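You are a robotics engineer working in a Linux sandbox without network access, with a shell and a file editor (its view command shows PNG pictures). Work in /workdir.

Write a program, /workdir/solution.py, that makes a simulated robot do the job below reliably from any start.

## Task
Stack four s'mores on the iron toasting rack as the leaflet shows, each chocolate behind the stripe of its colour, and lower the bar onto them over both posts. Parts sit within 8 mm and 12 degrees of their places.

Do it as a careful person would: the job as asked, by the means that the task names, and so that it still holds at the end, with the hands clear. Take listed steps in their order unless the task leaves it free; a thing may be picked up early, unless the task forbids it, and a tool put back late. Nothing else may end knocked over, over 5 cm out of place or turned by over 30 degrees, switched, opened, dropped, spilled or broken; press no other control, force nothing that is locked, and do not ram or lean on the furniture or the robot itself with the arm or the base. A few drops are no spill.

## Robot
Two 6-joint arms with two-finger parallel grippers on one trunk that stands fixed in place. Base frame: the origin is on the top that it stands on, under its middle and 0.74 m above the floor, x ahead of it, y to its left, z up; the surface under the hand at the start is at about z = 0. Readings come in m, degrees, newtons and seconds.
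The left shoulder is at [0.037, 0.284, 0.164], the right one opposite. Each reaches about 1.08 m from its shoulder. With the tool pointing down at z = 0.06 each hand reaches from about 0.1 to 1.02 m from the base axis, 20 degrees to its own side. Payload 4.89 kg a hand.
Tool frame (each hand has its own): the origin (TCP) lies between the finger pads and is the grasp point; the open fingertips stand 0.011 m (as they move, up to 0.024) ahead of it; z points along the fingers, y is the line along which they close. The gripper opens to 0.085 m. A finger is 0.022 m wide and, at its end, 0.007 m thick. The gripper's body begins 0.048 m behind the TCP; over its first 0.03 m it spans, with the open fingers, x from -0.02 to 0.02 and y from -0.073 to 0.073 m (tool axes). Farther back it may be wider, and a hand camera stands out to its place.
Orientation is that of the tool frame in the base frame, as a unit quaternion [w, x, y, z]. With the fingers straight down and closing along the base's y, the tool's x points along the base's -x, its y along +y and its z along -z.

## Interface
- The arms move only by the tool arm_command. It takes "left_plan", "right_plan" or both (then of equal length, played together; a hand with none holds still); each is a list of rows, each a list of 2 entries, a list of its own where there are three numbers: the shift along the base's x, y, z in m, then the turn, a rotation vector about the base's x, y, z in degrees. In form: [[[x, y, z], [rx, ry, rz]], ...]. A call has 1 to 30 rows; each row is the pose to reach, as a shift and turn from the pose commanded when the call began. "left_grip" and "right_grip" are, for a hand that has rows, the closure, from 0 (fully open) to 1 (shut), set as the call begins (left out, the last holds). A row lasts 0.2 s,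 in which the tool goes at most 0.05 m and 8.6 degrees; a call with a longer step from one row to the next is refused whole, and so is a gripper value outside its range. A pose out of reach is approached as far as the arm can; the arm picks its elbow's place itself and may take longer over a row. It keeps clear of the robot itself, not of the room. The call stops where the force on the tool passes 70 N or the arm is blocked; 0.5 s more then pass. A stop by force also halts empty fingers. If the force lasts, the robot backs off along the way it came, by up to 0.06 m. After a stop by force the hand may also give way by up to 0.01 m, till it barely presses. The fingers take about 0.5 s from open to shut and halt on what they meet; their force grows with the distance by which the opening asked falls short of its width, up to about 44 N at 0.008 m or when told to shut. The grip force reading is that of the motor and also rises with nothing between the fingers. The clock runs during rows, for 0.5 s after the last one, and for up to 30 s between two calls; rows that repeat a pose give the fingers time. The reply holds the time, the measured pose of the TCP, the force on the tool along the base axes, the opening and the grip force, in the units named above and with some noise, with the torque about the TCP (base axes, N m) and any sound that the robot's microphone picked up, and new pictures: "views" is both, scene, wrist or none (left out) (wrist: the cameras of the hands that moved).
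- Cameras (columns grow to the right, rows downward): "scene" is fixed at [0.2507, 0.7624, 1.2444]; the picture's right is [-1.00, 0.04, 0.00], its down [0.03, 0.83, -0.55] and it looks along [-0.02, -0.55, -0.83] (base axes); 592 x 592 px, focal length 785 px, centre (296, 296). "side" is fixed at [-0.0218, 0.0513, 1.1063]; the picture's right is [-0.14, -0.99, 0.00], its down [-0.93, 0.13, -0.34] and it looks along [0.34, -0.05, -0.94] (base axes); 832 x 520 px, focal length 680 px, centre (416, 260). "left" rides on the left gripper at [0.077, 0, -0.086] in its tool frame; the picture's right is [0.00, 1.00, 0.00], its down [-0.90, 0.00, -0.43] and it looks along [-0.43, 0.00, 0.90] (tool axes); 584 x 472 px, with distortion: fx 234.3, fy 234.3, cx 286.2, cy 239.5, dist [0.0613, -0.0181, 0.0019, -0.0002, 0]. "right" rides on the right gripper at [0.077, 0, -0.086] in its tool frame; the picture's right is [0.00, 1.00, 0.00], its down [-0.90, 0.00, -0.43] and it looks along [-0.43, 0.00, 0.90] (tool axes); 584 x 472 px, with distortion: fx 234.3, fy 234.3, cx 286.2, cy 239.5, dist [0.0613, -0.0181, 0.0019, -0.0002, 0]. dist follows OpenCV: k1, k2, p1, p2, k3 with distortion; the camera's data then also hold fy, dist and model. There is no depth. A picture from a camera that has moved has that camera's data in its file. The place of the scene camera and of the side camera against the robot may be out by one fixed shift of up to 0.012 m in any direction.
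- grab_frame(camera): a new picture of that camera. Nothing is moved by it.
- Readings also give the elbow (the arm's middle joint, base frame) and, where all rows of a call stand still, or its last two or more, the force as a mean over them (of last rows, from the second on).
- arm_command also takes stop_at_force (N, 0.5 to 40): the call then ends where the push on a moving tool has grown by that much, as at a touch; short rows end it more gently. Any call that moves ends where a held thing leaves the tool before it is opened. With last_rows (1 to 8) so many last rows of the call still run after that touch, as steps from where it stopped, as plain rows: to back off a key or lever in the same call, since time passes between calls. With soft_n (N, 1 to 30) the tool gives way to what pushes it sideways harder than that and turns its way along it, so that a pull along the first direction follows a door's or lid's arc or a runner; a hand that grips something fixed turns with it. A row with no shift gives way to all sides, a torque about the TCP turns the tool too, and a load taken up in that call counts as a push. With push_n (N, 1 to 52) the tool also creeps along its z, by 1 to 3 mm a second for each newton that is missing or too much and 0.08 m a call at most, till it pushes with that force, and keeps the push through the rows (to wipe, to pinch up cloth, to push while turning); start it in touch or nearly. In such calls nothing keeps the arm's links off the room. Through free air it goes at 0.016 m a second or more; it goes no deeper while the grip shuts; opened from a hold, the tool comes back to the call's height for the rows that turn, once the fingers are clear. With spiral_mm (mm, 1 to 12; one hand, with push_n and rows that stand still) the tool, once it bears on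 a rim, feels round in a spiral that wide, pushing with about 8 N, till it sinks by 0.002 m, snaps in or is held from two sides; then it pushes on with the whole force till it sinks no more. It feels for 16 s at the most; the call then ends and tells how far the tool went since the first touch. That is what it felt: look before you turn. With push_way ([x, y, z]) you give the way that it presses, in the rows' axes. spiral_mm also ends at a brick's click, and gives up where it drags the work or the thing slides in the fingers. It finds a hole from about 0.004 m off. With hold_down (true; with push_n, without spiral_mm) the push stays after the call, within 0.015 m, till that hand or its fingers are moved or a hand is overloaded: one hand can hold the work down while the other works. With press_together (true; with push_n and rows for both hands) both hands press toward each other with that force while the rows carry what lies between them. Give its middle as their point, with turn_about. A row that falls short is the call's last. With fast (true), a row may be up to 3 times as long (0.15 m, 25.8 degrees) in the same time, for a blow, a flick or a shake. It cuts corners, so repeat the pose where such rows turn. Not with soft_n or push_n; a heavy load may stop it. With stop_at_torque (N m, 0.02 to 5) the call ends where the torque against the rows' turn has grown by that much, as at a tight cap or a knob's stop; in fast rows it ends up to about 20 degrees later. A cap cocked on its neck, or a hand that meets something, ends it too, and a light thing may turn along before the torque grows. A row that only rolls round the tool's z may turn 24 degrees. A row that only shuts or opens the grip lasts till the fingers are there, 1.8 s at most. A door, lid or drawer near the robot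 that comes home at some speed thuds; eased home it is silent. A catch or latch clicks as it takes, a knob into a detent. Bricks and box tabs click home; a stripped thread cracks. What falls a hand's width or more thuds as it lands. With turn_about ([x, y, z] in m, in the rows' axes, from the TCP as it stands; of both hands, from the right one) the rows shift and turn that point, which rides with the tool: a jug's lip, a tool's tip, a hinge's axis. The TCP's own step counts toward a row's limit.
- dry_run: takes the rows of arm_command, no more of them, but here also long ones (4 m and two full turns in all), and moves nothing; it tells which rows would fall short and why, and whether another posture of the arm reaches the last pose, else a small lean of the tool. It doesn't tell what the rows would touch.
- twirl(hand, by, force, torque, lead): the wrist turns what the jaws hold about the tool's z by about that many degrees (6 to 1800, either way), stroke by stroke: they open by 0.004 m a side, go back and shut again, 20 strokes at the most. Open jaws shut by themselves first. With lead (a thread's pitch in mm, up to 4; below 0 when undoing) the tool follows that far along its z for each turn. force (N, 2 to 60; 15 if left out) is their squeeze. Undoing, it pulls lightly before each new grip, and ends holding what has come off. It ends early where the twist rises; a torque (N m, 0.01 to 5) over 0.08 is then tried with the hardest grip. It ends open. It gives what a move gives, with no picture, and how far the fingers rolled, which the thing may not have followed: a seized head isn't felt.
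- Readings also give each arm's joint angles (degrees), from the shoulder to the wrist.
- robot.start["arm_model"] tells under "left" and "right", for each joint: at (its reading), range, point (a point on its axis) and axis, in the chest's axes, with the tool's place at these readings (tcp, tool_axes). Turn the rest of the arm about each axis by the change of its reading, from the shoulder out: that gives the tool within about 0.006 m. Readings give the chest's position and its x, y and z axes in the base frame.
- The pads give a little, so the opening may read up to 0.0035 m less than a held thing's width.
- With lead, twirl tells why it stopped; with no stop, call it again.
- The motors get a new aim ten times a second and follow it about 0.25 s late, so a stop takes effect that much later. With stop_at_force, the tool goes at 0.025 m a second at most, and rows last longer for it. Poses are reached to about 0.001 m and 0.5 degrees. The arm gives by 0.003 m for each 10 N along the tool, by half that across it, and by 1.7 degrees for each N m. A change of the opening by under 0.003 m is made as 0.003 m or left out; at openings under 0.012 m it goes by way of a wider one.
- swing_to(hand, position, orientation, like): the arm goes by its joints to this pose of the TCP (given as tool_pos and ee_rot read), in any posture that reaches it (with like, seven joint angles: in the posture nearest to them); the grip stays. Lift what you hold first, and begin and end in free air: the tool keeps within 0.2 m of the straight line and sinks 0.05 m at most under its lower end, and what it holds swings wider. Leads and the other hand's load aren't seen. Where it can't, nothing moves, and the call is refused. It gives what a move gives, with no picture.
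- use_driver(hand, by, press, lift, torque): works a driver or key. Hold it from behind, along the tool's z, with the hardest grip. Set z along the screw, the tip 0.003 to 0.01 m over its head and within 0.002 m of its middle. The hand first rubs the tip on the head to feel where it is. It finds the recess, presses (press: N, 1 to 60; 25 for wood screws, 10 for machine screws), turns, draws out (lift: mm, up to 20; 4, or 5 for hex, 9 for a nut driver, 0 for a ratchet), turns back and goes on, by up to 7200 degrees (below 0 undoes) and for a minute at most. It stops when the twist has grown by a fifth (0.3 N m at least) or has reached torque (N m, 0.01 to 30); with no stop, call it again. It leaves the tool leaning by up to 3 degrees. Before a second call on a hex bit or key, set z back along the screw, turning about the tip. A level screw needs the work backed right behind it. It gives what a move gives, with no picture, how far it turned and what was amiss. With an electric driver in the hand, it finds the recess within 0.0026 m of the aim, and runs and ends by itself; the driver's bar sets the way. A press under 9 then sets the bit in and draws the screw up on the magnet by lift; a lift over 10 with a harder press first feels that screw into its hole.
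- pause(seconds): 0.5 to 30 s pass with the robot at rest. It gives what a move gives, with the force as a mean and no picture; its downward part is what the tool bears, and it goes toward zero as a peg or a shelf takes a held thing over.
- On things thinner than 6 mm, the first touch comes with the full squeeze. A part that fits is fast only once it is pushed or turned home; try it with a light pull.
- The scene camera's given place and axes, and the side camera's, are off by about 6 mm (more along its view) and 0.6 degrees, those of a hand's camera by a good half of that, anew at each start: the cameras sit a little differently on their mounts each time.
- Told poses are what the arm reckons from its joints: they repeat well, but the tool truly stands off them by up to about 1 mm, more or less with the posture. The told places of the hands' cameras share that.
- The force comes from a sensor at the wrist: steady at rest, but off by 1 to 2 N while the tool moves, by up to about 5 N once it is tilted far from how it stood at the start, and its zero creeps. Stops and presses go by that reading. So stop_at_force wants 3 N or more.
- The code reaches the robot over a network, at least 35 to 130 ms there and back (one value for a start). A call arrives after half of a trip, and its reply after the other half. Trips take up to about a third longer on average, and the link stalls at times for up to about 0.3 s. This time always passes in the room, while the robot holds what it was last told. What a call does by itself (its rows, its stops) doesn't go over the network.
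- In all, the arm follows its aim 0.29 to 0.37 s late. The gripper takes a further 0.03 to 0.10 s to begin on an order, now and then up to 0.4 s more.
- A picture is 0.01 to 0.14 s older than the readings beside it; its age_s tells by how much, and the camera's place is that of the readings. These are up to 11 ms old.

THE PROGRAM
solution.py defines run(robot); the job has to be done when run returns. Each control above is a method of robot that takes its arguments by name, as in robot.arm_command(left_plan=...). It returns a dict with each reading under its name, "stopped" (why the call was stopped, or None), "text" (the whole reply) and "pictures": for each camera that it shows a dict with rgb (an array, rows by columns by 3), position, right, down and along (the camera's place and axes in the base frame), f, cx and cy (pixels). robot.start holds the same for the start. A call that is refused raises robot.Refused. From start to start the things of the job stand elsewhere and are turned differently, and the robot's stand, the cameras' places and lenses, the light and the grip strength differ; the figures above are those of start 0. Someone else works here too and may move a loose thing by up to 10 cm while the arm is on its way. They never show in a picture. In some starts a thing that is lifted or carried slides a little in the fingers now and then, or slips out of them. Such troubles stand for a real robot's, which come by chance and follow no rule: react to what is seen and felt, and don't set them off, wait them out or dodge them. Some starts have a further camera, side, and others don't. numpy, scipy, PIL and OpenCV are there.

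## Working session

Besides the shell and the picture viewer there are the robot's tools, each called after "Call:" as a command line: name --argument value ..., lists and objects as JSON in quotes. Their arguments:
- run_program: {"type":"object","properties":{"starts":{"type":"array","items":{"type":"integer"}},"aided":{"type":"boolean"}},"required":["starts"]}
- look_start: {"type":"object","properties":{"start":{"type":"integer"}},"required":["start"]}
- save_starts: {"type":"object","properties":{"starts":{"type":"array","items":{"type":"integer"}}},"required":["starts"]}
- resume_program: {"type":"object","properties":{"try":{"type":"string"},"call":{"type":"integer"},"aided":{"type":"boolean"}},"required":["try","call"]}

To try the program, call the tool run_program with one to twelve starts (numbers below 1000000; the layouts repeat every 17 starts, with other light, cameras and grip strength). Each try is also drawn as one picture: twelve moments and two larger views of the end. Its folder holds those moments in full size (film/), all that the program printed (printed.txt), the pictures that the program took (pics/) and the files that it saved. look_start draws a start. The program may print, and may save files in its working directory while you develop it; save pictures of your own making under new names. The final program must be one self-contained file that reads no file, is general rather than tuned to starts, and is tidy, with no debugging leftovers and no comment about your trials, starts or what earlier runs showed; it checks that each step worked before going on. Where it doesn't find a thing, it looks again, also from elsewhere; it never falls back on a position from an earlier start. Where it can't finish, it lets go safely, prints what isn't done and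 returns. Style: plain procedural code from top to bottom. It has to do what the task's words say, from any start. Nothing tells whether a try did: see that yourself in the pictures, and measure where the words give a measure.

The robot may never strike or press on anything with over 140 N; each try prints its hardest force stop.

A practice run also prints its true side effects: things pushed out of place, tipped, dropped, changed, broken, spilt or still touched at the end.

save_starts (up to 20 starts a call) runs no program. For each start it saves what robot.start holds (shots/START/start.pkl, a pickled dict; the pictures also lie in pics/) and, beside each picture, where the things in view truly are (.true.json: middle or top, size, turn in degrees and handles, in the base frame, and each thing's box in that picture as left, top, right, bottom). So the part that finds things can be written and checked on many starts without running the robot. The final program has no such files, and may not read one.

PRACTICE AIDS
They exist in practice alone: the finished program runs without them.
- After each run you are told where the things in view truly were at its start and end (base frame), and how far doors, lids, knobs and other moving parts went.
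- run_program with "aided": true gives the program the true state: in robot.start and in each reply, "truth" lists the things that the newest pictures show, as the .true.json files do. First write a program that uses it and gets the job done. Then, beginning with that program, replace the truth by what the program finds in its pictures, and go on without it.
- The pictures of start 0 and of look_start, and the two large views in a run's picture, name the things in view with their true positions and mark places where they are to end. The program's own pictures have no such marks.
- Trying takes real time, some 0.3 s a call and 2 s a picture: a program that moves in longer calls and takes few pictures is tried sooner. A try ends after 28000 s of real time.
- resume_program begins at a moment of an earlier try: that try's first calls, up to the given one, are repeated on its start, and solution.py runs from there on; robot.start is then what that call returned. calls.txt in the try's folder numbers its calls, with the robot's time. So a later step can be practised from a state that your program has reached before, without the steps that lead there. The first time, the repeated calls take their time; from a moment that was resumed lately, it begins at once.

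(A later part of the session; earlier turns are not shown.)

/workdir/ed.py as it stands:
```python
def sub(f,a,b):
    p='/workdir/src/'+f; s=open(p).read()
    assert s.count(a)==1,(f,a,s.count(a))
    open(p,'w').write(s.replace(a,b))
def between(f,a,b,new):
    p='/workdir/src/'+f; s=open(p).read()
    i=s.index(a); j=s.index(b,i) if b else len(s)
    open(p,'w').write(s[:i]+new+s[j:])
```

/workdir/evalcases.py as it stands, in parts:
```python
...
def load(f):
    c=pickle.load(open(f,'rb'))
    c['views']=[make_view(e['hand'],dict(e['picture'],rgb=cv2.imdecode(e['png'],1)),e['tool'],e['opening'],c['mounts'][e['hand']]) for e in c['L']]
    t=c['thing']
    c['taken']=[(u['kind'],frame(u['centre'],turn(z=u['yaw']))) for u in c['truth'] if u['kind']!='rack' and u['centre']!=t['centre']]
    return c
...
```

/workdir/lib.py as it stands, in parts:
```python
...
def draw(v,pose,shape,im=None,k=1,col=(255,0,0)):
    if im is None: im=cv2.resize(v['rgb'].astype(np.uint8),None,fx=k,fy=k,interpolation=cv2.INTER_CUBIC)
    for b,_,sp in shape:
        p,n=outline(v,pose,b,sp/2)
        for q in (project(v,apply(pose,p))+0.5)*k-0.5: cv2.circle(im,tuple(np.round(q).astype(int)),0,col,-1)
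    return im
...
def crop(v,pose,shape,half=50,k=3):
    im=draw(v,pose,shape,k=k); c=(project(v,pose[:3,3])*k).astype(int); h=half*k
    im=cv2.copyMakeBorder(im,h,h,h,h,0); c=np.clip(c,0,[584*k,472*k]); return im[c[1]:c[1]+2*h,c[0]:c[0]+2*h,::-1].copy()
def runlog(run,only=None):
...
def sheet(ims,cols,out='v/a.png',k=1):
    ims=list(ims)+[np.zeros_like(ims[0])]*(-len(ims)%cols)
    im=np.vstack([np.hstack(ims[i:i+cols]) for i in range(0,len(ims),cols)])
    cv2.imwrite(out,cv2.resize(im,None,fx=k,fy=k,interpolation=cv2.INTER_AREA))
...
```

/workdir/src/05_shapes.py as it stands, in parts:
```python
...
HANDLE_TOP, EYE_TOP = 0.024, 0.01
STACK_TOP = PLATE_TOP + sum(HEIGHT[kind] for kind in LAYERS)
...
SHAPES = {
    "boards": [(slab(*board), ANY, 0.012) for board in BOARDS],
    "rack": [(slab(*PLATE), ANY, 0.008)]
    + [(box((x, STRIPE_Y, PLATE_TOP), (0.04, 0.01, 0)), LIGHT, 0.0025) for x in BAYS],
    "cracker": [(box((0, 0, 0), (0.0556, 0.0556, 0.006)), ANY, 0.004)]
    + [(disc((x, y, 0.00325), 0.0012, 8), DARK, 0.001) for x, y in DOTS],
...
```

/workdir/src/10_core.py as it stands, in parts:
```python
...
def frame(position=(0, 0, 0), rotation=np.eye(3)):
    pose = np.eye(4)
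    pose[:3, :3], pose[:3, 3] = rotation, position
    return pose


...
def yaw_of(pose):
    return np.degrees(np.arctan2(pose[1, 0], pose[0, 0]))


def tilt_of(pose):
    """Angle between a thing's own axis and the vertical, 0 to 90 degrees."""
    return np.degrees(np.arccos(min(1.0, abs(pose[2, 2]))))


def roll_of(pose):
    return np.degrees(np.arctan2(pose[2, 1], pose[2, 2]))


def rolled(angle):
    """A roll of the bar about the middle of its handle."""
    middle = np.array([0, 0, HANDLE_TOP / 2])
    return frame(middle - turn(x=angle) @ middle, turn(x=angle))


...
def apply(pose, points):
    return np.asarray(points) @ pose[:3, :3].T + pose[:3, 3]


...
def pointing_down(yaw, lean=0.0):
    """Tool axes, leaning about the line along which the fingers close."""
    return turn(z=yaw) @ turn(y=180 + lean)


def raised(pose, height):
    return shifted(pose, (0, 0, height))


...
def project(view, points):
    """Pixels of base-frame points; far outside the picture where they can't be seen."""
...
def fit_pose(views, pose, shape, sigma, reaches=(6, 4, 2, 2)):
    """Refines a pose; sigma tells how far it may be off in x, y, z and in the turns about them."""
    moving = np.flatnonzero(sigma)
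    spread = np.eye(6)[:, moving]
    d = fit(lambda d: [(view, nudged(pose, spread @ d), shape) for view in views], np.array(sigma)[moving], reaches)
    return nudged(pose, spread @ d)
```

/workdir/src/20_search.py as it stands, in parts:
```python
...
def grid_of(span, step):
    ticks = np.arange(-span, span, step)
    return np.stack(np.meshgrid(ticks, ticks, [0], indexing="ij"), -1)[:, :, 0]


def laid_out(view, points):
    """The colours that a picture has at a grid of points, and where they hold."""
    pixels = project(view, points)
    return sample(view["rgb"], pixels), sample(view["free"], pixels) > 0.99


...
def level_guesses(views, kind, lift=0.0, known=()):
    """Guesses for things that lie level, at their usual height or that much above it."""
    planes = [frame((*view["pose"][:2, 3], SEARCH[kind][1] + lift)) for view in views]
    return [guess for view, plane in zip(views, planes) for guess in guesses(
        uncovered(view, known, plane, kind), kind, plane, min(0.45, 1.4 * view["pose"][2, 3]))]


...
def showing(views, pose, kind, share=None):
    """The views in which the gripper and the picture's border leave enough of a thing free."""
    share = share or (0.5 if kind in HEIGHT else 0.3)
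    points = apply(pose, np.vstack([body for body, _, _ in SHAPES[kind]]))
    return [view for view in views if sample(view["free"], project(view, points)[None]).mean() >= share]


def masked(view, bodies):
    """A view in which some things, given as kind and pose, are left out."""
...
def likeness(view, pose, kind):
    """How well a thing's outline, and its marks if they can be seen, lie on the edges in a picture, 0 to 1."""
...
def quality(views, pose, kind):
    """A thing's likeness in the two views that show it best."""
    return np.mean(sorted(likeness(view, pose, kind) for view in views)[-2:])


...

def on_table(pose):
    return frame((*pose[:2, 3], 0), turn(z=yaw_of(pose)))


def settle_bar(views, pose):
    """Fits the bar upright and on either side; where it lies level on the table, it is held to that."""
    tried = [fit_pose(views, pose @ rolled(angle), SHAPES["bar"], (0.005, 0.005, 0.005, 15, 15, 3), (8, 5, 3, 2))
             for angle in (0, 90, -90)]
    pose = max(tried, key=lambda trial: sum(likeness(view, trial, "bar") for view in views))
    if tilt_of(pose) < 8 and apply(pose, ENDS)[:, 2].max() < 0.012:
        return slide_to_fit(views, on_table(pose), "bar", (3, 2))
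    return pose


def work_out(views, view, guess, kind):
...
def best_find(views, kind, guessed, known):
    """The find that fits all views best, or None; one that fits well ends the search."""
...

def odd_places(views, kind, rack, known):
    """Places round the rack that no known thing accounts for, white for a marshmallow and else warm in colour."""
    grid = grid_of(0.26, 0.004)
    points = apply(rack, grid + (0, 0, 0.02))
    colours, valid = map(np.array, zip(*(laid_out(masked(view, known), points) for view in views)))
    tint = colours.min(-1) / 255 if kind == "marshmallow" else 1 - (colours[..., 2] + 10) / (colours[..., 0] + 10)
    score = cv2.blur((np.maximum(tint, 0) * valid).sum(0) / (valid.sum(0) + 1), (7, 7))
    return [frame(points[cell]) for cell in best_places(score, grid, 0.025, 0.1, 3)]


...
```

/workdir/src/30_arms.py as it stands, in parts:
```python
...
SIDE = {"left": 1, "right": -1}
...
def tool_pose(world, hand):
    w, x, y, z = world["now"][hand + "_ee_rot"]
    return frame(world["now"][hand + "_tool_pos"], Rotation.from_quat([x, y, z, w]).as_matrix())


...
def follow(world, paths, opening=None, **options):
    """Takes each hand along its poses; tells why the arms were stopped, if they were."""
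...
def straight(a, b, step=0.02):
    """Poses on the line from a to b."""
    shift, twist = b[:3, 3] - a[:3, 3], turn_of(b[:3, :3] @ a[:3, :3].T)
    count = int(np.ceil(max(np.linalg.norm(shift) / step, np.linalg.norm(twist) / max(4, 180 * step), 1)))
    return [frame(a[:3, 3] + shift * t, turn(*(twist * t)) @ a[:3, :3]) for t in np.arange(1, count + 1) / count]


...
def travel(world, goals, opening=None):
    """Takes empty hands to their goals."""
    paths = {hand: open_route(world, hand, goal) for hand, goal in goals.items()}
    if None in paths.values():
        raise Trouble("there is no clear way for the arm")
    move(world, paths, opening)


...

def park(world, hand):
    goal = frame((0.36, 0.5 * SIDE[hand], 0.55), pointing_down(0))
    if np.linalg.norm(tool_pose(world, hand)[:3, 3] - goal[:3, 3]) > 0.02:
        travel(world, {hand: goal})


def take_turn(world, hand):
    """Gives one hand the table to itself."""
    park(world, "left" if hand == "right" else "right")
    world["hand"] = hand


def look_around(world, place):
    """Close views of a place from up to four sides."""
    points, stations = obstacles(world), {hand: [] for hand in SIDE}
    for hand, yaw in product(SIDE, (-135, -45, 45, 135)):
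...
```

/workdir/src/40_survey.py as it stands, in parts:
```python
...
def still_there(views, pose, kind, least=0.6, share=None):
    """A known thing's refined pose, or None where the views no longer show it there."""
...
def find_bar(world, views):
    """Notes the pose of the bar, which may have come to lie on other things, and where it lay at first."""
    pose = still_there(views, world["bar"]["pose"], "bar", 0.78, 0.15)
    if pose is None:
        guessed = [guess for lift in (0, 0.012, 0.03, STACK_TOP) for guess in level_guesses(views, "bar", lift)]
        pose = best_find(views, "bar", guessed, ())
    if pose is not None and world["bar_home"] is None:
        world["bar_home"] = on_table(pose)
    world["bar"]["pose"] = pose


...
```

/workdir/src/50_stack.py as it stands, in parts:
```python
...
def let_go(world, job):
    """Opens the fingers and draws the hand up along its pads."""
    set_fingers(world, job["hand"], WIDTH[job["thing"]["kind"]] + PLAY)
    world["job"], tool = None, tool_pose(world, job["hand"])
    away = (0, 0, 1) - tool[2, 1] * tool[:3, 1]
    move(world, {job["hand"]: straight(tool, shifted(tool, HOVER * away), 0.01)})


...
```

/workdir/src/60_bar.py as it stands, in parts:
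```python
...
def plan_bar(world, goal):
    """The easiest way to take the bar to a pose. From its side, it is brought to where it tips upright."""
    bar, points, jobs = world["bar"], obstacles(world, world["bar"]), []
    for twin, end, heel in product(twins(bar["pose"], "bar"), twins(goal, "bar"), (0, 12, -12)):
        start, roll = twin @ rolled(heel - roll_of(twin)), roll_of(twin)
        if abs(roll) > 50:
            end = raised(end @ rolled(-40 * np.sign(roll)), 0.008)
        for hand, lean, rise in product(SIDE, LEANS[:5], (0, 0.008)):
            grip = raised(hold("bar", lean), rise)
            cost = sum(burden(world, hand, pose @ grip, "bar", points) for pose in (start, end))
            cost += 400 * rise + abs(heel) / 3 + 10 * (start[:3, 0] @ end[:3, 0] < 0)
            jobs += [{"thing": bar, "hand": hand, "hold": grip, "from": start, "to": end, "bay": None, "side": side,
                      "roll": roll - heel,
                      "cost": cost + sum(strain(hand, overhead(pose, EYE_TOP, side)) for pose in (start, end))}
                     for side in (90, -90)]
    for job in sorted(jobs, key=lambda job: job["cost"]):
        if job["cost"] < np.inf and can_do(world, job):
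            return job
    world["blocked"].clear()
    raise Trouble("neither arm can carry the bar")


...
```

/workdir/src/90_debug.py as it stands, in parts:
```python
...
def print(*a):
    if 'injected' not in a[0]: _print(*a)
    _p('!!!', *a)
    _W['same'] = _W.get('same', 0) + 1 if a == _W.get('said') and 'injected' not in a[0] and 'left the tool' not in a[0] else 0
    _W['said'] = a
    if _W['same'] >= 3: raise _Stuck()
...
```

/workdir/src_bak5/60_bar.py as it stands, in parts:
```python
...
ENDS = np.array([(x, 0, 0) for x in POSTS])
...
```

```bash
cd /workdir; for s in 148 153; do echo == $s; grep -v "no clear way" runs/025_start$s/log.txt | grep -v "^   [cm]" | cut -c1-210 | sed 's/rack (.*) bar (/bar (/; s/leaflet.*//' | head -48; done
```

```text
== 148
[  91s t=55] calibrated left [ 1.7  1.2 -3.1] [-0.5  0.1  0.2] (276.1,-2.0,0.0 yaw -91.2 tilt 0)
[ 115s t=82] calibrated right [ 0.3 -2.2  6. ] [-0.3  0.1 -0.3] (277.1,-0.9,0.0 yaw -90.8 tilt 0)
[ 624s t=91] SURVEY to view 14 bar (363.3,-6.9,0.0 yaw 88.5 tilt 0) 
[ 643s t=91] JOB left bar (363.3,-6.9,0.0 yaw 88.5 tilt 0) -> bay None (276.8,-1.5,56.0 yaw 89.1 tilt 0) lean 0 hold [-0.   0.  29.6]
[ 643s t=91] PLAN for rack: roll 0.0 cost 3.0680397473552965
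[ 649s t=131]   eyes 14 [-1.   1.  -1.  -0.3] like 0.72 0.85
[ 659s t=143]   see 15 [0. 0. 0.] yaw 0.0 like 0.73 
[ 662s t=149]   lowered: left -0.1  off [ 0.1  0.4 -0.1] F [0.7, -0.6, 0.2] T [0.08, 0.09, 0.0]
[ 663s t=149]   see 16 [0. 0. 0.] yaw 0.0 like 0.64 
[ 665s t=151]   gripped 8.0 0.02 41.2 F [0.2, -0.4, 1.0]
[ 678s t=164]   lowered: left -0.3  off [ 0.3  0.4 -0.3] F [0.3, 0.1, -3.9] T [0.04, -0.05, 0.1]
[ 678s t=164] INJECT case 0 (373.9,-7.2,71.4 yaw 88.5 tilt 62)
[ 711s t=193]   still bar (363.3,-6.9,0.0 yaw 88.5 tilt 0) views 8 q 0.84 of 0.78 
[ 718s t=193] SURVEY to view 25 bar (361.0,-5.2,0.0 yaw 87.8 tilt 0) 
[ 729s t=206] JOB left bar (361.0,-5.2,0.0 yaw 87.8 tilt 0) -> bay None (276.9,-1.5,56.0 yaw 89.3 tilt 0) lean 0 hold [-0.   0.  37.6]
[ 729s t=206] PLAN for rack: roll 0.0 cost 3.2
[ 736s t=217]   eyes 25 [-0.9  1.8 -0.9 -0.7] like 0.71 0.84
[ 746s t=229]   see 26 [-0.7  3.7  0. ] yaw -0.1 like 0.67 
[ 749s t=235]   lowered: left 0.5  off [-0.5 -0.9  0.5] F [0.3, -0.5, 0.6] T [0.07, 0.05, 0.0]
[ 750s t=235]   see 27 [0. 0. 0.] yaw 0.0 like 0.68 
[ 752s t=237]   gripped 8.0 0.02 40.8 F [-0.3, -0.3, 0.6]
[ 761s t=248]   lowered: left 0.7  off [0.2 0.1 0.7] F [0.3, 0.2, -2.6] T [-0.03, 0.03, 0.01]
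[ 761s t=248] INJECT case 1 (342.9,-2.3,0.0 yaw 89.3 tilt 0)
[ 788s t=276]   still bar (363.3,-6.9,0.0 yaw 88.5 tilt 0) views 8 q 0.35 of 0.78 GONE
[ 918s t=276] SURVEY to view 36 bar (344.1,-1.3,0.0 yaw 89.6 tilt 0) 
[ 940s t=311] JOB left bar (341.6,-1.3,0.3 yaw -90.4 tilt 12) -> bay None (277.0,-1.7,56.0 yaw -90.8 tilt 0) lean 0 hold [-0.   0.  29.6]
[ 940s t=311] PLAN for rack: roll 12.0 cost 6.802488444934542
[ 944s t=317]   eyes 36 [ 0.1  0.5  0.1 -2. ] like 0.73 0.84
[ 948s t=323]   see 37 [0. 0. 0.] yaw 0.0 like 0.77 
[ 951s t=329]   lowered: left -0.4  off [ 0.1  0.1 -0.4] F [0.3, -0.6, 0.3] T [0.09, 0.01, -0.04]
[ 952s t=329]   see 38 [0. 0. 0.] yaw 0.0 like 0.68 
[ 953s t=331]   gripped 8.0 0.02 40.6 F [1.1, -0.5, 2.7]
[ 965s t=344]   lowered: left -0.1  off [-0.8  0.3 -0.1] F [-0.9, -0.9, -0.7] T [0.11, -0.33, -0.19]
[ 965s t=344] INJECT case 2 (352.7,-6.6,71.4 yaw -91.5 tilt 62)
[1032s t=348] !!! Not done: the bays hold [0, 0, 0, 0] of 4 parts each, and the bar is not on.
[1032s t=348] end max MB 266 cpu 367.036964988
== 153
[  92s t=55] calibrated left [ 1.7  0.3 -8.2] [-0.5  0.2 -0. ] (259.2,-6.7,0.0 yaw -90.3 tilt 0)
[ 116s t=81] calibrated right [ 0.1 -4.4  1.4] [-0.3  0.3  0. ] (259.1,-7.3,0.0 yaw -90.0 tilt 0)
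[ 549s t=90] SURVEY to view 14 bar (348.6,-9.2,0.0 yaw 95.4 tilt 0) 
[ 571s t=90] JOB left bar (348.6,-9.2,0.0 yaw 95.4 tilt 0) -> bay None (259.1,-7.1,56.0 yaw 89.9 tilt 0) lean 0 hold [-0.   0.  29.6]
[ 571s t=90] PLAN for rack: roll 0.0 cost 2.1741702121633395
[ 579s t=129]   eyes 14 [ 0.6  0.8  0.6 -0.6] like 0.72 0.95
[ 590s t=142]   see 15 [0. 0. 0.] yaw 0.0 like 0.71 
[ 593s t=148]   lowered: left -0.5  off [ 0.4 -0.1 -0.5] F [0.4, 0.2, 0.0] T [-0.03, 0.06, 0.02]
[ 595s t=148]   see 16 [0. 0. 0.] yaw 0.0 like 0.57 
[ 596s t=149]   gripped 8.0 0.0199 39.6 F [-0.2, 0.6, -0.1]
[ 614s t=163]   lowered: left -0.4  off [-0.4  0.1 -0.4] F [0.6, 0.2, -4.7] T [0.02, 0.26, 0.06]
[ 614s t=163] INJECT case 2 (338.0,-10.2,71.4 yaw 95.4 tilt 62)
[ 705s t=167] !!! Not done: the bays hold [0, 0, 0, 0] of 4 parts each, and the bar is not on.
[ 705s t=167] end max MB 266 cpu 242.110040058
```

```bash
cd /workdir; for s in 152 155; do echo == $s; grep -E "SURVEY|JOB|INJECT|!!!|PLAN|FAILED|gripped" runs/025_start$s/log.txt | sed 's/rack ([^)]*) bar (/bar (/; s/leaflet.*//' | cut -c1-190 ; done
```

```text
== 152
[ 598s t=88] SURVEY to view 14 bar (365.9,9.9,0.0 yaw 90.6 tilt 0) 
[ 622s t=88] JOB left bar (365.9,9.9,0.0 yaw 90.6 tilt 0) -> bay None (282.4,-15.3,56.0 yaw 91.5 tilt 0) lean 0 hold [-0.   0.  37.6]
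[ 622s t=88] PLAN for rack: roll 0.0 cost 3.2
[ 646s t=146]   gripped 8.0 0.0199 29.1 F [-1.0, 0.7, 1.2]
[ 659s t=159] INJECT case 0 (376.5,10.0,71.4 yaw 90.6 tilt 62)
[ 769s t=188] SURVEY to view 25 bar (355.0,10.2,0.0 yaw 90.8 tilt 0) 
[ 790s t=223] JOB left bar (355.0,10.2,0.0 yaw 90.8 tilt 0) -> bay None (282.2,-15.0,56.0 yaw 91.5 tilt 0) lean 0 hold [-0.   0.  37.6]
[ 790s t=223] PLAN for rack: roll 0.0 cost 4.837184768805406
[ 812s t=252]   gripped 8.0 0.0199 28.4 F [-0.9, -0.2, 2.4]
[ 822s t=263] INJECT case 1 (348.2,-13.2,0.0 yaw 91.5 tilt 0)
[ 975s t=290] SURVEY to view 36 bar (348.1,-13.2,0.0 yaw 91.1 tilt 0) 
[ 995s t=324] JOB left bar (345.6,-13.3,0.3 yaw -88.9 tilt 12) -> bay None (282.4,-15.2,56.0 yaw -88.6 tilt 0) lean 0 hold [-0.   0.  29.6]
[ 995s t=324] PLAN for rack: roll 12.0 cost 7.577231894983889
[1008s t=343]   gripped 8.0 0.0199 28.5 F [-0.1, 1.1, 3.8]
[1020s t=356] INJECT case 2 (355.3,9.8,71.4 yaw -89.4 tilt 62)
[1174s t=442] SURVEY to view 50 bar (398.7,11.9,14.8 yaw 90.1 tilt 84) 
[1180s t=442] JOB left bar (410.6,11.8,4.0 yaw 90.1 tilt 0) -> bay None (358.2,9.9,10.8 yaw -89.4 tilt 40) lean 0 hold [-0.   0.  37.6]
[1186s t=454] !!! Looking again, as the bar is not where it was.
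[1212s t=479] SURVEY to view 59 bar (399.1,12.2,14.8 yaw 90.2 tilt 84) 
[1223s t=491] JOB left bar (411.0,12.1,4.0 yaw 90.2 tilt 0) -> bay None (358.2,9.9,10.8 yaw -89.4 tilt 40) lean 0 hold [-0.   0.  37.6]
[1243s t=520]   gripped 8.0 0.0256 28.1 F [-1.2, 0.1, 0.9]
[1398s t=567] SURVEY to view 71 bar (368.5,11.3,0.0 yaw 90.6 tilt 0) 
[1422s t=602] JOB left bar (368.5,11.3,0.0 yaw 90.6 tilt 0) -> bay None (282.3,-15.4,56.0 yaw 91.3 tilt 0) lean 0 hold [-0.   0.  29.6]
[1422s t=602] PLAN for rack: roll 0.0 cost 2.885359725392461
[1429s t=612] !!! Looking again, as the bar is not where it was.
== 155
[ 710s t=147] SURVEY to view 26 bar (365.2,120.7,0.0 yaw 86.8 tilt 0) 
[ 733s t=183] JOB left bar (365.2,120.7,0.0 yaw 86.8 tilt 0) -> bay None (274.3,99.2,56.0 yaw 90.0 tilt 0) lean 0 hold [-0.   0.  29.6]
[ 733s t=183] PLAN for rack: roll 0.0 cost 0.8999999999999992
[ 747s t=202]   gripped 8.0 0.0199 22.9 F [-0.9, -0.5, 1.3]
[ 761s t=215] INJECT case 2 (354.7,121.2,71.4 yaw 86.8 tilt 62)
[ 793s t=244] SURVEY to view 37 bar (361.4,120.7,0.0 yaw 87.5 tilt 0) 
[ 804s t=256] JOB left bar (361.4,120.7,0.0 yaw 87.5 tilt 0) -> bay None (274.4,99.2,56.0 yaw 90.0 tilt 0) lean 0 hold [-0.   0.  29.6]
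[ 804s t=256] PLAN for rack: roll 0.0 cost 2.986399339322599
[ 819s t=274]   gripped 8.0 0.0199 23.4 F [-0.8, 1.1, 0.1]
[ 829s t=285] INJECT case 3 (402.5,99.6,9.0 yaw 90.0 tilt 0)
[ 962s t=311] SURVEY to view 48 bar (401.2,99.7,5.3 yaw 89.9 tilt 27) 
[ 981s t=346] JOB left bar (395.7,99.7,4.0 yaw 89.9 tilt 0) -> bay None (365.2,120.6,0.0 yaw 86.8 tilt 0) lean 0 hold [-0.   0.  29.6]
[ 994s t=364]   gripped 8.0 0.0199 22.7 F [-1.2, -0.3, 0.5]
[1030s t=400] SURVEY to view 60 bar (365.1,120.1,0.0 yaw 86.9 tilt 0) 
[1042s t=411] JOB left bar (365.1,120.1,0.0 yaw 86.9 tilt 0) -> bay None (274.4,99.3,56.0 yaw 90.0 tilt 0) lean 0 hold [-0.   0.  29.6]
[1042s t=411] PLAN for rack: roll 0.0 cost 0.8999999999999992
[1054s t=429]   gripped 8.0 0.0199 22.7 F [-1.3, -0.1, 0.0]
[1065s t=442] INJECT case 0 (375.8,120.0,71.4 yaw 86.8 tilt 62)
[1069s t=446] !!! The hands are not clear yet, as there is no clear way for the arm.
[1187s t=466] SURVEY to view 71 bar (182.6,-588.2,39.5 yaw 4.6 tilt 31) 
[1205s t=500] JOB right bar (182.1,-579.7,38.1 yaw 4.6 tilt 14) -> bay None (365.2,120.6,0.0 yaw 86.8 tilt 0) lean 12 hold [ 5.   0.  31.4]
[1210s t=506] !!! Looking again, as the bar is not where it was.
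[1344s t=528] SURVEY to view 80 bar (345.2,222.4,16.3 yaw 87.5 tilt 89) 
[1364s t=562] JOB right bar (357.2,221.6,4.4 yaw 87.5 tilt 1) -> bay None (357.5,121.1,10.8 yaw -93.2 tilt 40) lean 0 hold [-0.   0.  37.6]
[1368s t=568] !!! Looking again, as the bar is not where it was.
[1477s t=593] SURVEY to view 89 bar (342.5,152.5,23.8 yaw 87.7 tilt 89) 
[1497s t=627] JOB right bar (354.5,152.4,11.7 yaw 87.7 tilt 2) -> bay None (357.5,121.1,10.8 yaw -93.2 tilt 40) lean 0 hold [-0.   0.  37.6]
[1500s t=632] !!! Looking again, as the bar is not where it was.
```

```bash
cd /workdir; cat > /tmp/a.py <<'E'
from lib import *
ims=[]
for run in ('025_start152','025_start155'):
    V,w=runlog(run,only=lambda i,e: any(n[0]=='eyes' for n in e['notes']))
    for v in [v for v in V if v][3:]:
        pose=[n for n in v['notes'] if n[0]=='eyes'][0][1]
        a=fit_pose([v],pose,SHAPES['bar'],(0.003,0.003,0,0,0,1)); b=fit_pose([v],a,SHAPES['eyes'],(0.002,0.002,0.001,0,0,0.5),(3,2,2))
        print(run,v['id'],round(v['t']),(a-pose)[:3,3]*1e3,(b-pose)[:3,3]*1e3,'like %.2f %.2f %.2f'%tuple(likeness(v,p,'bar') for p in (pose,a,b)),round(roll_of(pose)))
        im=draw(v,b,SHAPES['bar'],k=1.5)[:,:,::-1]; c=int(project(v,b[:3,3])[1]*1.5)
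        ims.append(im[max(c-70,0):max(c-70,0)+140].copy())
sheet(ims,2)
E
python3 - < /tmp/a.py
```

```text
025_start152 50 454 [ 0.34 -1.87  0.  ] [-0.15 -0.7  -0.07] like 0.50 0.54 0.53 84
025_start152 59 501 [ 0.64 -2.03  0.  ] [ 0.56 -4.04  0.4 ] like 0.57 0.64 0.61 84
025_start152 71 612 [-0.2   0.38  0.  ] [ 0.91 -0.64 -0.89] like 0.47 0.47 0.47 0
025_start155 60 416 [ 0.48 -0.18  0.  ] [ 0.25  0.38 -0.94] like 0.72 0.74 0.74 0
025_start155 71 506 [ 0.95 -0.28  0.  ] [ 1.43 -0.53 -0.07] like 0.11 0.12 0.12 -30
025_start155 80 568 [-0.06  0.31  0.  ] [0.91 0.09 0.07] like 0.46 0.50 0.40 89
025_start155 89 632 [-0.05  0.58  0.  ] [-1.33  1.1   0.09] like 0.61 0.60 0.38 91
```

View /workdir/v/a.png

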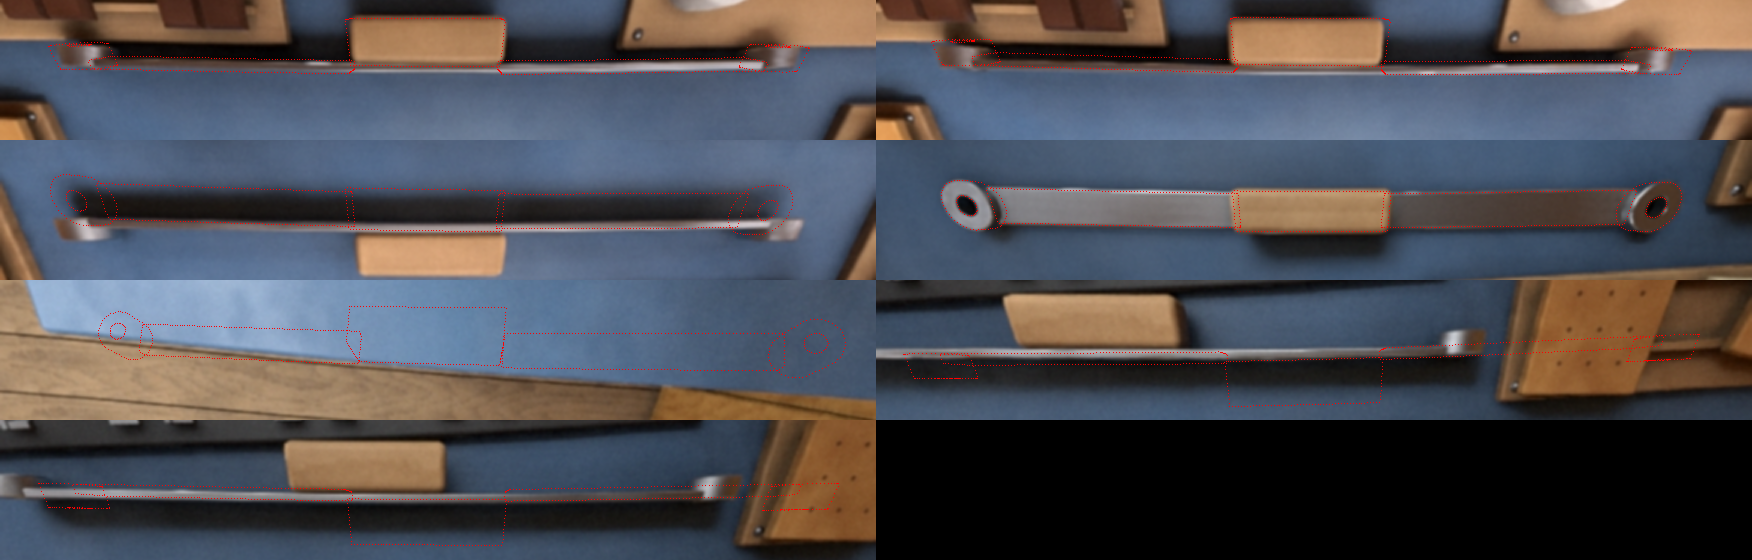

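```bash
cd /workdir; cat > /tmp/a.py <<'E'
from ed import *
sub('20_search.py','''def settle_bar(views, pose):
    """Fits the bar upright and on either side; where it lies level on the table, it is held to that."""
    tried = [fit_pose(views, pose @ rolled(angle), SHAPES["bar"], (0.005, 0.005, 0.005, 15, 15, 3), (8, 5, 3, 2))
             for angle in (0, 90, -90)]
    pose = max(tried, key=lambda trial: sum(likeness(view, trial, "bar") for view in views))
''','''def settle_bar(views, pose):
    """Fits the bar round its wooden handle, upright and on either side; level on the table, it is held to that."""
    grid = grid_of(0.2, 0.003)
    wood = tinted(views, apply(pose, grid + (0, 0, HANDLE_TOP / 2)), "bar")
    score = cv2.blur(wood, (5, 25)) - cv2.blur(wood, (5, 45)) - 10 * np.maximum(np.abs(grid[..., 1]) - 0.027, 0)
    pose = pose @ frame(grid[np.unravel_index(score.argmax(), score.shape)])
    tried = [fit_pose(views, pose @ rolled(angle), SHAPES["bar"], (0.005, 0.005, 0.005, 15, 15, 3), (8, 5, 3, 2))
             for angle in (0, 90, -90)]
    pose = max(tried, key=lambda trial: sum(likeness(view, trial, "bar") for view in views))
''')
sub('20_search.py','''def on_table(pose):''','''def tinted(views, points, kind):
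    """How far the views show each of a grid of points white, for a marshmallow, or else warm in colour."""
    colours, valid = map(np.array, zip(*(laid_out(view, points) for view in views)))
    tint = colours.min(-1) / 255 if kind == "marshmallow" else 1 - (colours[..., 2] + 10) / (colours[..., 0] + 10)
    return (np.maximum(tint, 0) * valid).sum(0) / (valid.sum(0) + 1)


def on_table(pose):''')
between('20_search.py','def odd_places(','    return [frame(points[cell])','''def odd_places(views, kind, rack, known):
    """Places round the rack that have the tint of a part, and that no known thing accounts for."""
    grid = grid_of(0.26, 0.004)
    points = apply(rack, grid + (0, 0, 0.02))
    score = cv2.blur(tinted([masked(view, known) for view in views], points, kind), (7, 7))
''')
between('40_survey.py','    pose = still_there(views, world["bar"]["pose"]','    if pose is not None and world["bar_home"]','''    pose, guessed = still_there(views, world["bar"]["pose"], "bar", 0.6, 0.15), []
    for lift in (0, 0.012, 0.03, STACK_TOP):
        if pose is None or quality(views, pose, "bar") < 0.8:
            guessed += level_guesses(views, "bar", lift)
            pose = best_find(views, "bar", guessed, ())
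''')
E
python3 - < /tmp/a.py; cat > /tmp/b.py <<'E'
from lib import *
import sys
ims=[]
for run,times in (('025_start152',(88,442,479,567)),('025_start155',(311,466,528,593)),('024_start148',(9999,)),('024_start149',(9999,)),('024_start152',(9999,)),('024_start153',(1280,)),('024_start155',(1640,))):
    L,w=pickle.load(open(f'runs/{run}/log.pkl','rb'))
    idx=[i for i,e in enumerate(L) if abs(e['tool'][2,3]-0.25)<0.003 and e['hand']=='left' and e['tool'][1,3]>0.38 and tilt_of(e['tool'])<2]
    for t in times:
        i0=[i for i in idx if L[i]['t']<t][-1]
        V,w=runlog(run,only=lambda i,e: i0<=i<i0+8); V=[v for v in V if v]
        w['bar']['pose']=None; t0=time.time()
        find_bar(w,V); p=w['bar']['pose']
        if p is None: print(run,t,None); continue
        S=showing(V,p,'bar')
        print(run,t,p[:3,3]*1e3,'yaw %.0f roll %.0f q %.2f mean %.2f  %.0fs'%(yaw_of(p),roll_of(p),quality(V,p,'bar'),np.mean([likeness(v,p,'bar') for v in S]),time.time()-t0))
        v=min(S,key=lambda v:np.linalg.norm(project(v,p[:3,3])-(292,150)))
        ims.append(crop(v,p,SHAPES['bar'],100,2)[100:300])
sheet(ims,4)
E
time python3 - < /tmp/b.py
```

```text
Still running in the background as job /tmp/bash_jobs.1000/87bbbc28ec9f (pid 23436).
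```

View /workdir/v/a.png

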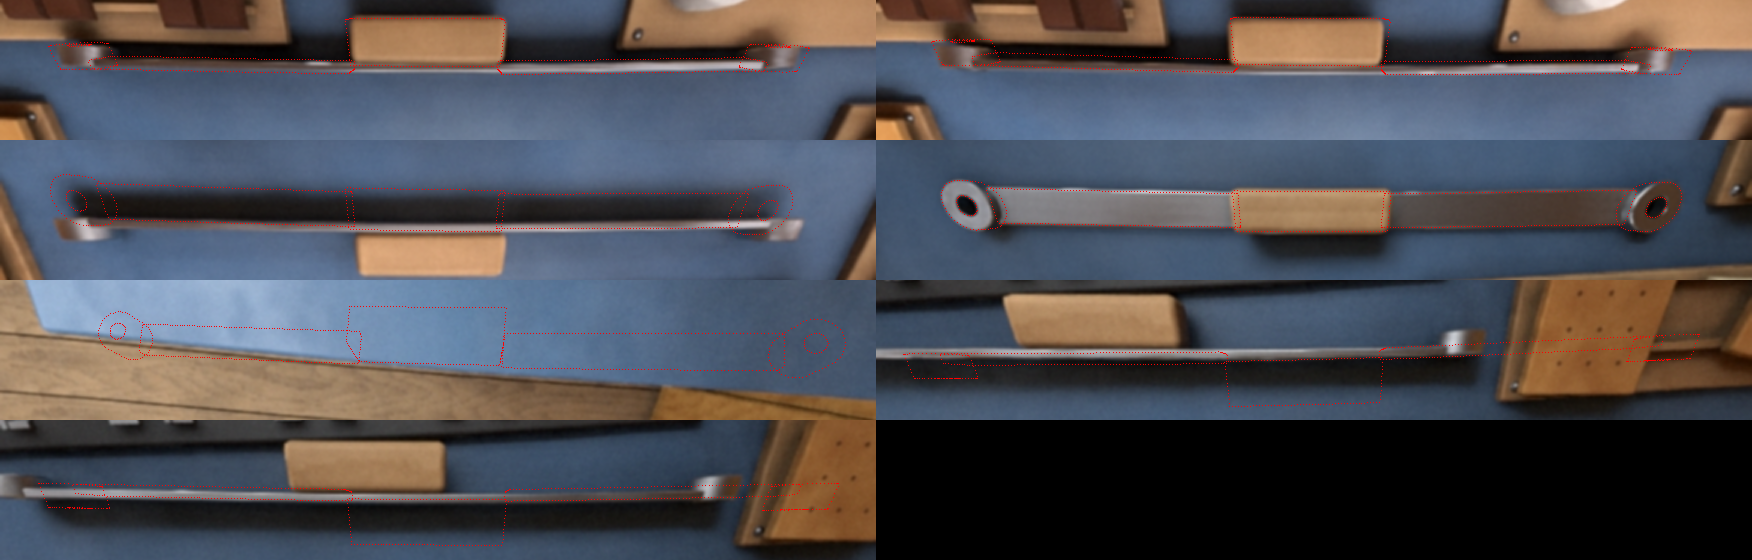

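```bash
cat /tmp/bash_jobs.1000/87bbbc28ec9f/stdout /tmp/bash_jobs.1000/87bbbc28ec9f/stderr
```

```text
025_start152 88 [365.78   9.79   0.  ] yaw 91 roll 0 q 0.83 mean 0.80  18s
025_start152 442 [397.93  23.49  33.76] yaw 91 roll 83 q 0.74 mean 0.61  99s
025_start152 479 [399.43  10.54  13.9 ] yaw 90 roll 79 q 0.85 mean 0.64  42s
025_start152 567 [362.42   9.77  14.87] yaw 91 roll -88 q 0.88 mean 0.74  25s
025_start155 311 [401.2   99.69   5.28] yaw 90 roll -27 q 0.89 mean 0.83  21s
025_start155 466 [345.01 122.2   13.02] yaw 88 roll -91 q 0.88 mean 0.74  24s
025_start155 528 [344.51 122.44  10.76] yaw 88 roll -86 q 0.89 mean 0.78  26s
025_start155 593 [344.72 109.24  23.81] yaw 88 roll -89 q 0.76 mean 0.63  119s
024_start148 9999 [395.72  -5.87   5.05] yaw 89 roll -23 q 0.86 mean 0.75  24s
024_start149 9999 None
024_start152 9999 [347.34  -4.37  27.36] yaw 91 roll 94 q 0.87 mean 0.67  90s
024_start153 1280 None
024_start155 1640 None

real	13m18.005s
user	11m26.950s
sys	0m1.911s
```

View /workdir/v/a.png

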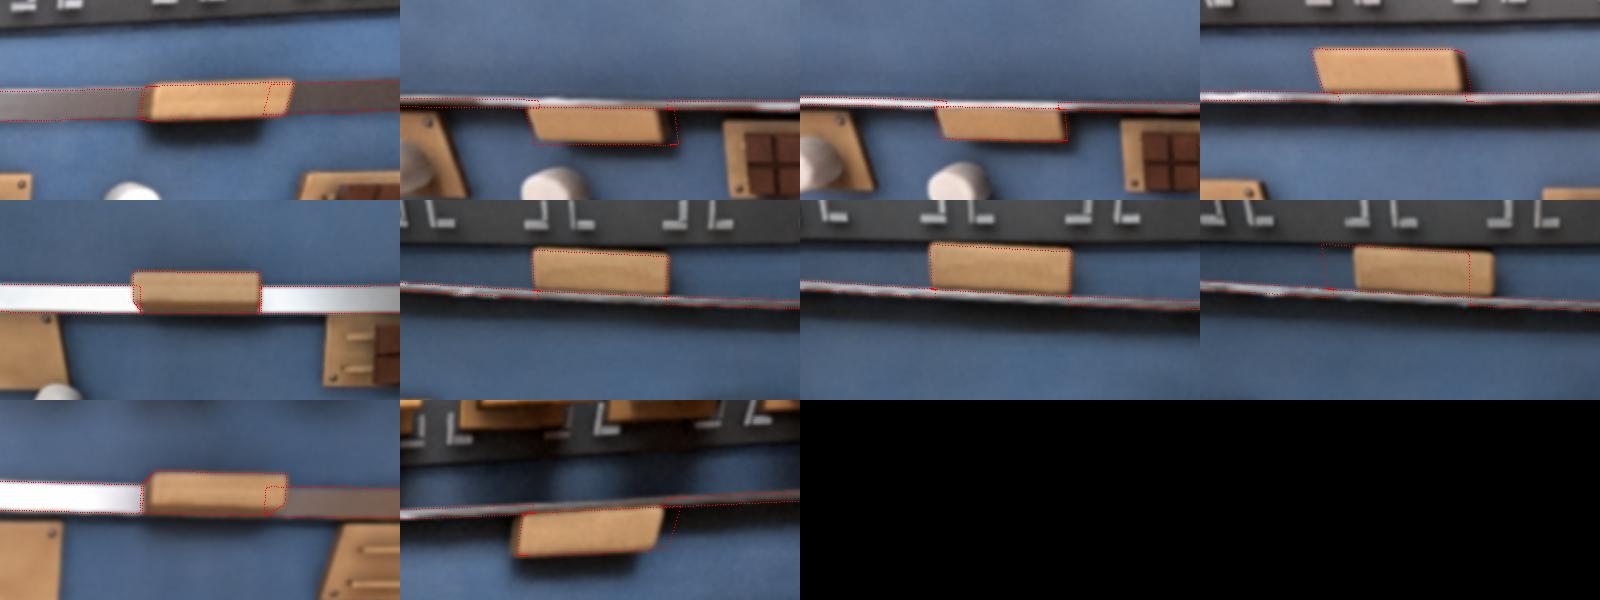

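```bash
cd /workdir; cat > /tmp/a.py <<'E'
from ed import *
between('20_search.py','def settle_bar(','    if tilt_of(pose) < 8 and apply(pose, ENDS)','''def at_handle(views, pose):
    """A rough pose of the bar, shifted to where the wood of its handle is seen."""
    grid = grid_of(0.2, 0.003)
    wood = tinted(views, apply(pose, grid + (0, 0, HANDLE_TOP / 2)), "bar")
    score = cv2.blur(wood, (5, 25)) - cv2.blur(wood, (5, 45)) - 10 * np.maximum(np.abs(grid[..., 1]) - 0.027, 0)
    return pose @ frame(grid[np.unravel_index(score.argmax(), score.shape)])


def settle_bar(views, pose):
    """Fits the bar in all directions, also as lying on either side; level on the table, it is held to that."""
    starts = [pose] + [at_handle(views, on_table(pose)) @ rolled(angle) for angle in (90, -90)]
    tried = [fit_pose(views, start, SHAPES["bar"], (0.005, 0.005, 0.005, 15, 15, 3), (8, 5, 3, 2)) for start in starts]
    pose = max(tried, key=lambda trial: sum(likeness(view, trial, "bar") for view in views))
''')
sub('50_stack.py','''    """Opens the fingers and draws the hand up along its pads."""''','''    """Opens the fingers and draws the hand up, and out from under the thing where one finger is below it."""''')
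sub('50_stack.py','away = (0, 0, 1) - tool[2, 1] * tool[:3, 1]','away = (0, 0, 1) - 1.5 * tool[2, 1] * tool[:3, 1]')
sub('60_bar.py','''end = raised(end @ rolled(-40 * np.sign(roll)), 0.008)''','''end = raised(end @ rolled(-45 * np.sign(roll)), 0.008)''')
between('30_arms.py','def park(','def take_turn(','''def park(world, hand):
    """Takes a hand out of the way; where no route leads there, it is lifted clear and goes by its joints."""
    robot, goal = world["robot"], frame((0.36, 0.5 * SIDE[hand], 0.55), pointing_down(0))
    if np.linalg.norm(tool_pose(world, hand)[:3, 3] - goal[:3, 3]) < 0.02:
        return
    try:
        travel(world, {hand: goal})
    except Trouble:
        tool = tool_pose(world, hand)
        follow(world, {hand: straight(tool, raised(tool, max(0.36 - tool[2, 3], 0)))})
        world["now"].update(robot.swing_to(hand=hand, position=goal[:3, 3].tolist(), orientation=[0, 0, 1, 0],
                                           like=list(robot.start[hand + "_joint angles"])))


''')
E
python3 - < /tmp/a.py; python3 -c "
import pickle,glob
s=pickle.load(open(glob.glob('/workdir/shots/*/start.pkl')[0],'rb')); print(list(s)); print(s['left_joint angles'])"
sed -i "s/(('025_start152',(88,442,479,567)),('025_start155',(311,466,528,593)),/(('025_start152',(442,479,567)),('025_start155',(466,593)),/" /tmp/b.py; time python3 - < /tmp/b.py
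```

```text
['stopped', 'text', 't', 'left_tool_pos', 'left_ee_rot', 'left_force', 'left_wrist_torque', 'left_grip_width', 'left_grasp_force', 'left_joint angles', 'left_elbow', 'right_tool_pos', 'right_ee_rot', 'right_force', 'right_wrist_torque', 'right_grip_width', 'right_grasp_force', 'right_joint angles', 'right_elbow', 'chest position', 'chest axes', 'pictures', 'arm_model']
[0.1, 3.5, 0.0, 96.7, 100.2, 90.0, 0.1]
025_start152 442 [401.01  10.5    8.22] yaw 91 roll 80 q 0.76 mean 0.64  84s
025_start152 479 [399.64   8.13  10.89] yaw 90 roll 80 q 0.82 mean 0.62  77s
025_start152 567 [362.42   9.77  14.87] yaw 91 roll -88 q 0.88 mean 0.74  20s
025_start155 466 [345.01 122.2   13.02] yaw 88 roll -91 q 0.88 mean 0.74  21s
025_start155 593 [345.02 122.62  11.3 ] yaw 88 roll -89 q 0.89 mean 0.76  79s
024_start148 9999 [395.97  -5.55   3.68] yaw 89 roll -23 q 0.84 mean 0.73  18s
024_start149 9999 [264.11 -10.8   11.51] yaw 81 roll 14 q 0.83 mean 0.74  20s
024_start152 9999 [356.47  -0.47  -0.4 ] yaw 91 roll 16 q 0.69 mean 0.64  131s
024_start153 1280 [330.81  -8.85   0.  ] yaw 85 roll 0 q 0.83 mean 0.79  17s
024_start155 1640 [353.02 100.43   0.  ] yaw 90 roll 0 q 0.75 mean 0.65  96s
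real	9m30.036s
user	8m46.533s
sys	0m1.500s
```

```bash
cd /workdir; cat > /tmp/a.py <<'E'
from lib import *
run='024_start152'
L,w=pickle.load(open(f'runs/{run}/log.pkl','rb'))
idx=[i for i,e in enumerate(L) if abs(e['tool'][2,3]-0.25)<0.003 and e['hand']=='left' and e['tool'][1,3]>0.38 and tilt_of(e['tool'])<2]
for i0 in idx[-3:]:
    V,w=runlog(run,only=lambda i,e: i0<=i<i0+8); V=[v for v in V if v]
    p=w['bar']['pose']; S=showing(V,p,'bar')
    h=at_handle(S,p); print('handle',h[:3,3]*1e3)
    for a in (90,-90):
      for sig,re in (((0.005,0.005,0.005,15,15,3),(8,5,3,2)),((0.005,0.005,0.002,8,8,3),(8,5,3,2)),((0.005,0.005,0.002,8,8,3),(5,3,2,2))):
        t=fit_pose(S,h@rolled(a),SHAPES['bar'],sig,re)
        print('  ',a,t[:3,3]*1e3,round(roll_of(t)),'q %.2f mean %.2f'%(quality(S,t,'bar'),np.mean([likeness(v,t,'bar') for v in S])))
E
python3 - < /tmp/a.py
```

```text
handle [368.06  -3.17   0.  ]
   90 [349.69  -1.63   1.16] 82 q 0.80 mean 0.62
   90 [349.64  -1.65   1.66] 82 q 0.80 mean 0.62
   90 [354.71  -3.65  13.44] 105 q 0.69 mean 0.50
   -90 [375.35  -3.17  13.07] -96 q 0.36 mean 0.31
   -90 [375.36  -3.2   12.81] -96 q 0.36 mean 0.31
   -90 [375.6   -3.61  12.81] -96 q 0.36 mean 0.31
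handle [365.01  -0.22   0.  ]
   90 [347.3   -3.55  11.2 ] 85 q 0.81 mean 0.77
   90 [347.28  -3.59  11.21] 85 q 0.81 mean 0.77
   90 [352.1   -1.02  18.74] 98 q 0.61 mean 0.53
   -90 [371.77  -0.95   5.63] -68 q 0.46 mean 0.43
   -90 [371.74  -0.89   5.96] -68 q 0.46 mean 0.44
   -90 [375.45  -2.99  12.91] -96 q 0.33 mean 0.27
handle [365.01  -0.22   0.  ]
   90 [347.89  -1.02   3.99] 88 q 0.77 mean 0.64
   90 [347.78  -0.93   5.56] 88 q 0.77 mean 0.64
   90 [350.97  -3.14   9.86] 86 q 0.61 mean 0.50
   -90 [371.84  -1.79   4.87] -70 q 0.48 mean 0.43
   -90 [371.8   -1.9    5.68] -70 q 0.47 mean 0.43
   -90 [375.14  -3.53  12.54] -93 q 0.37 mean 0.29
```

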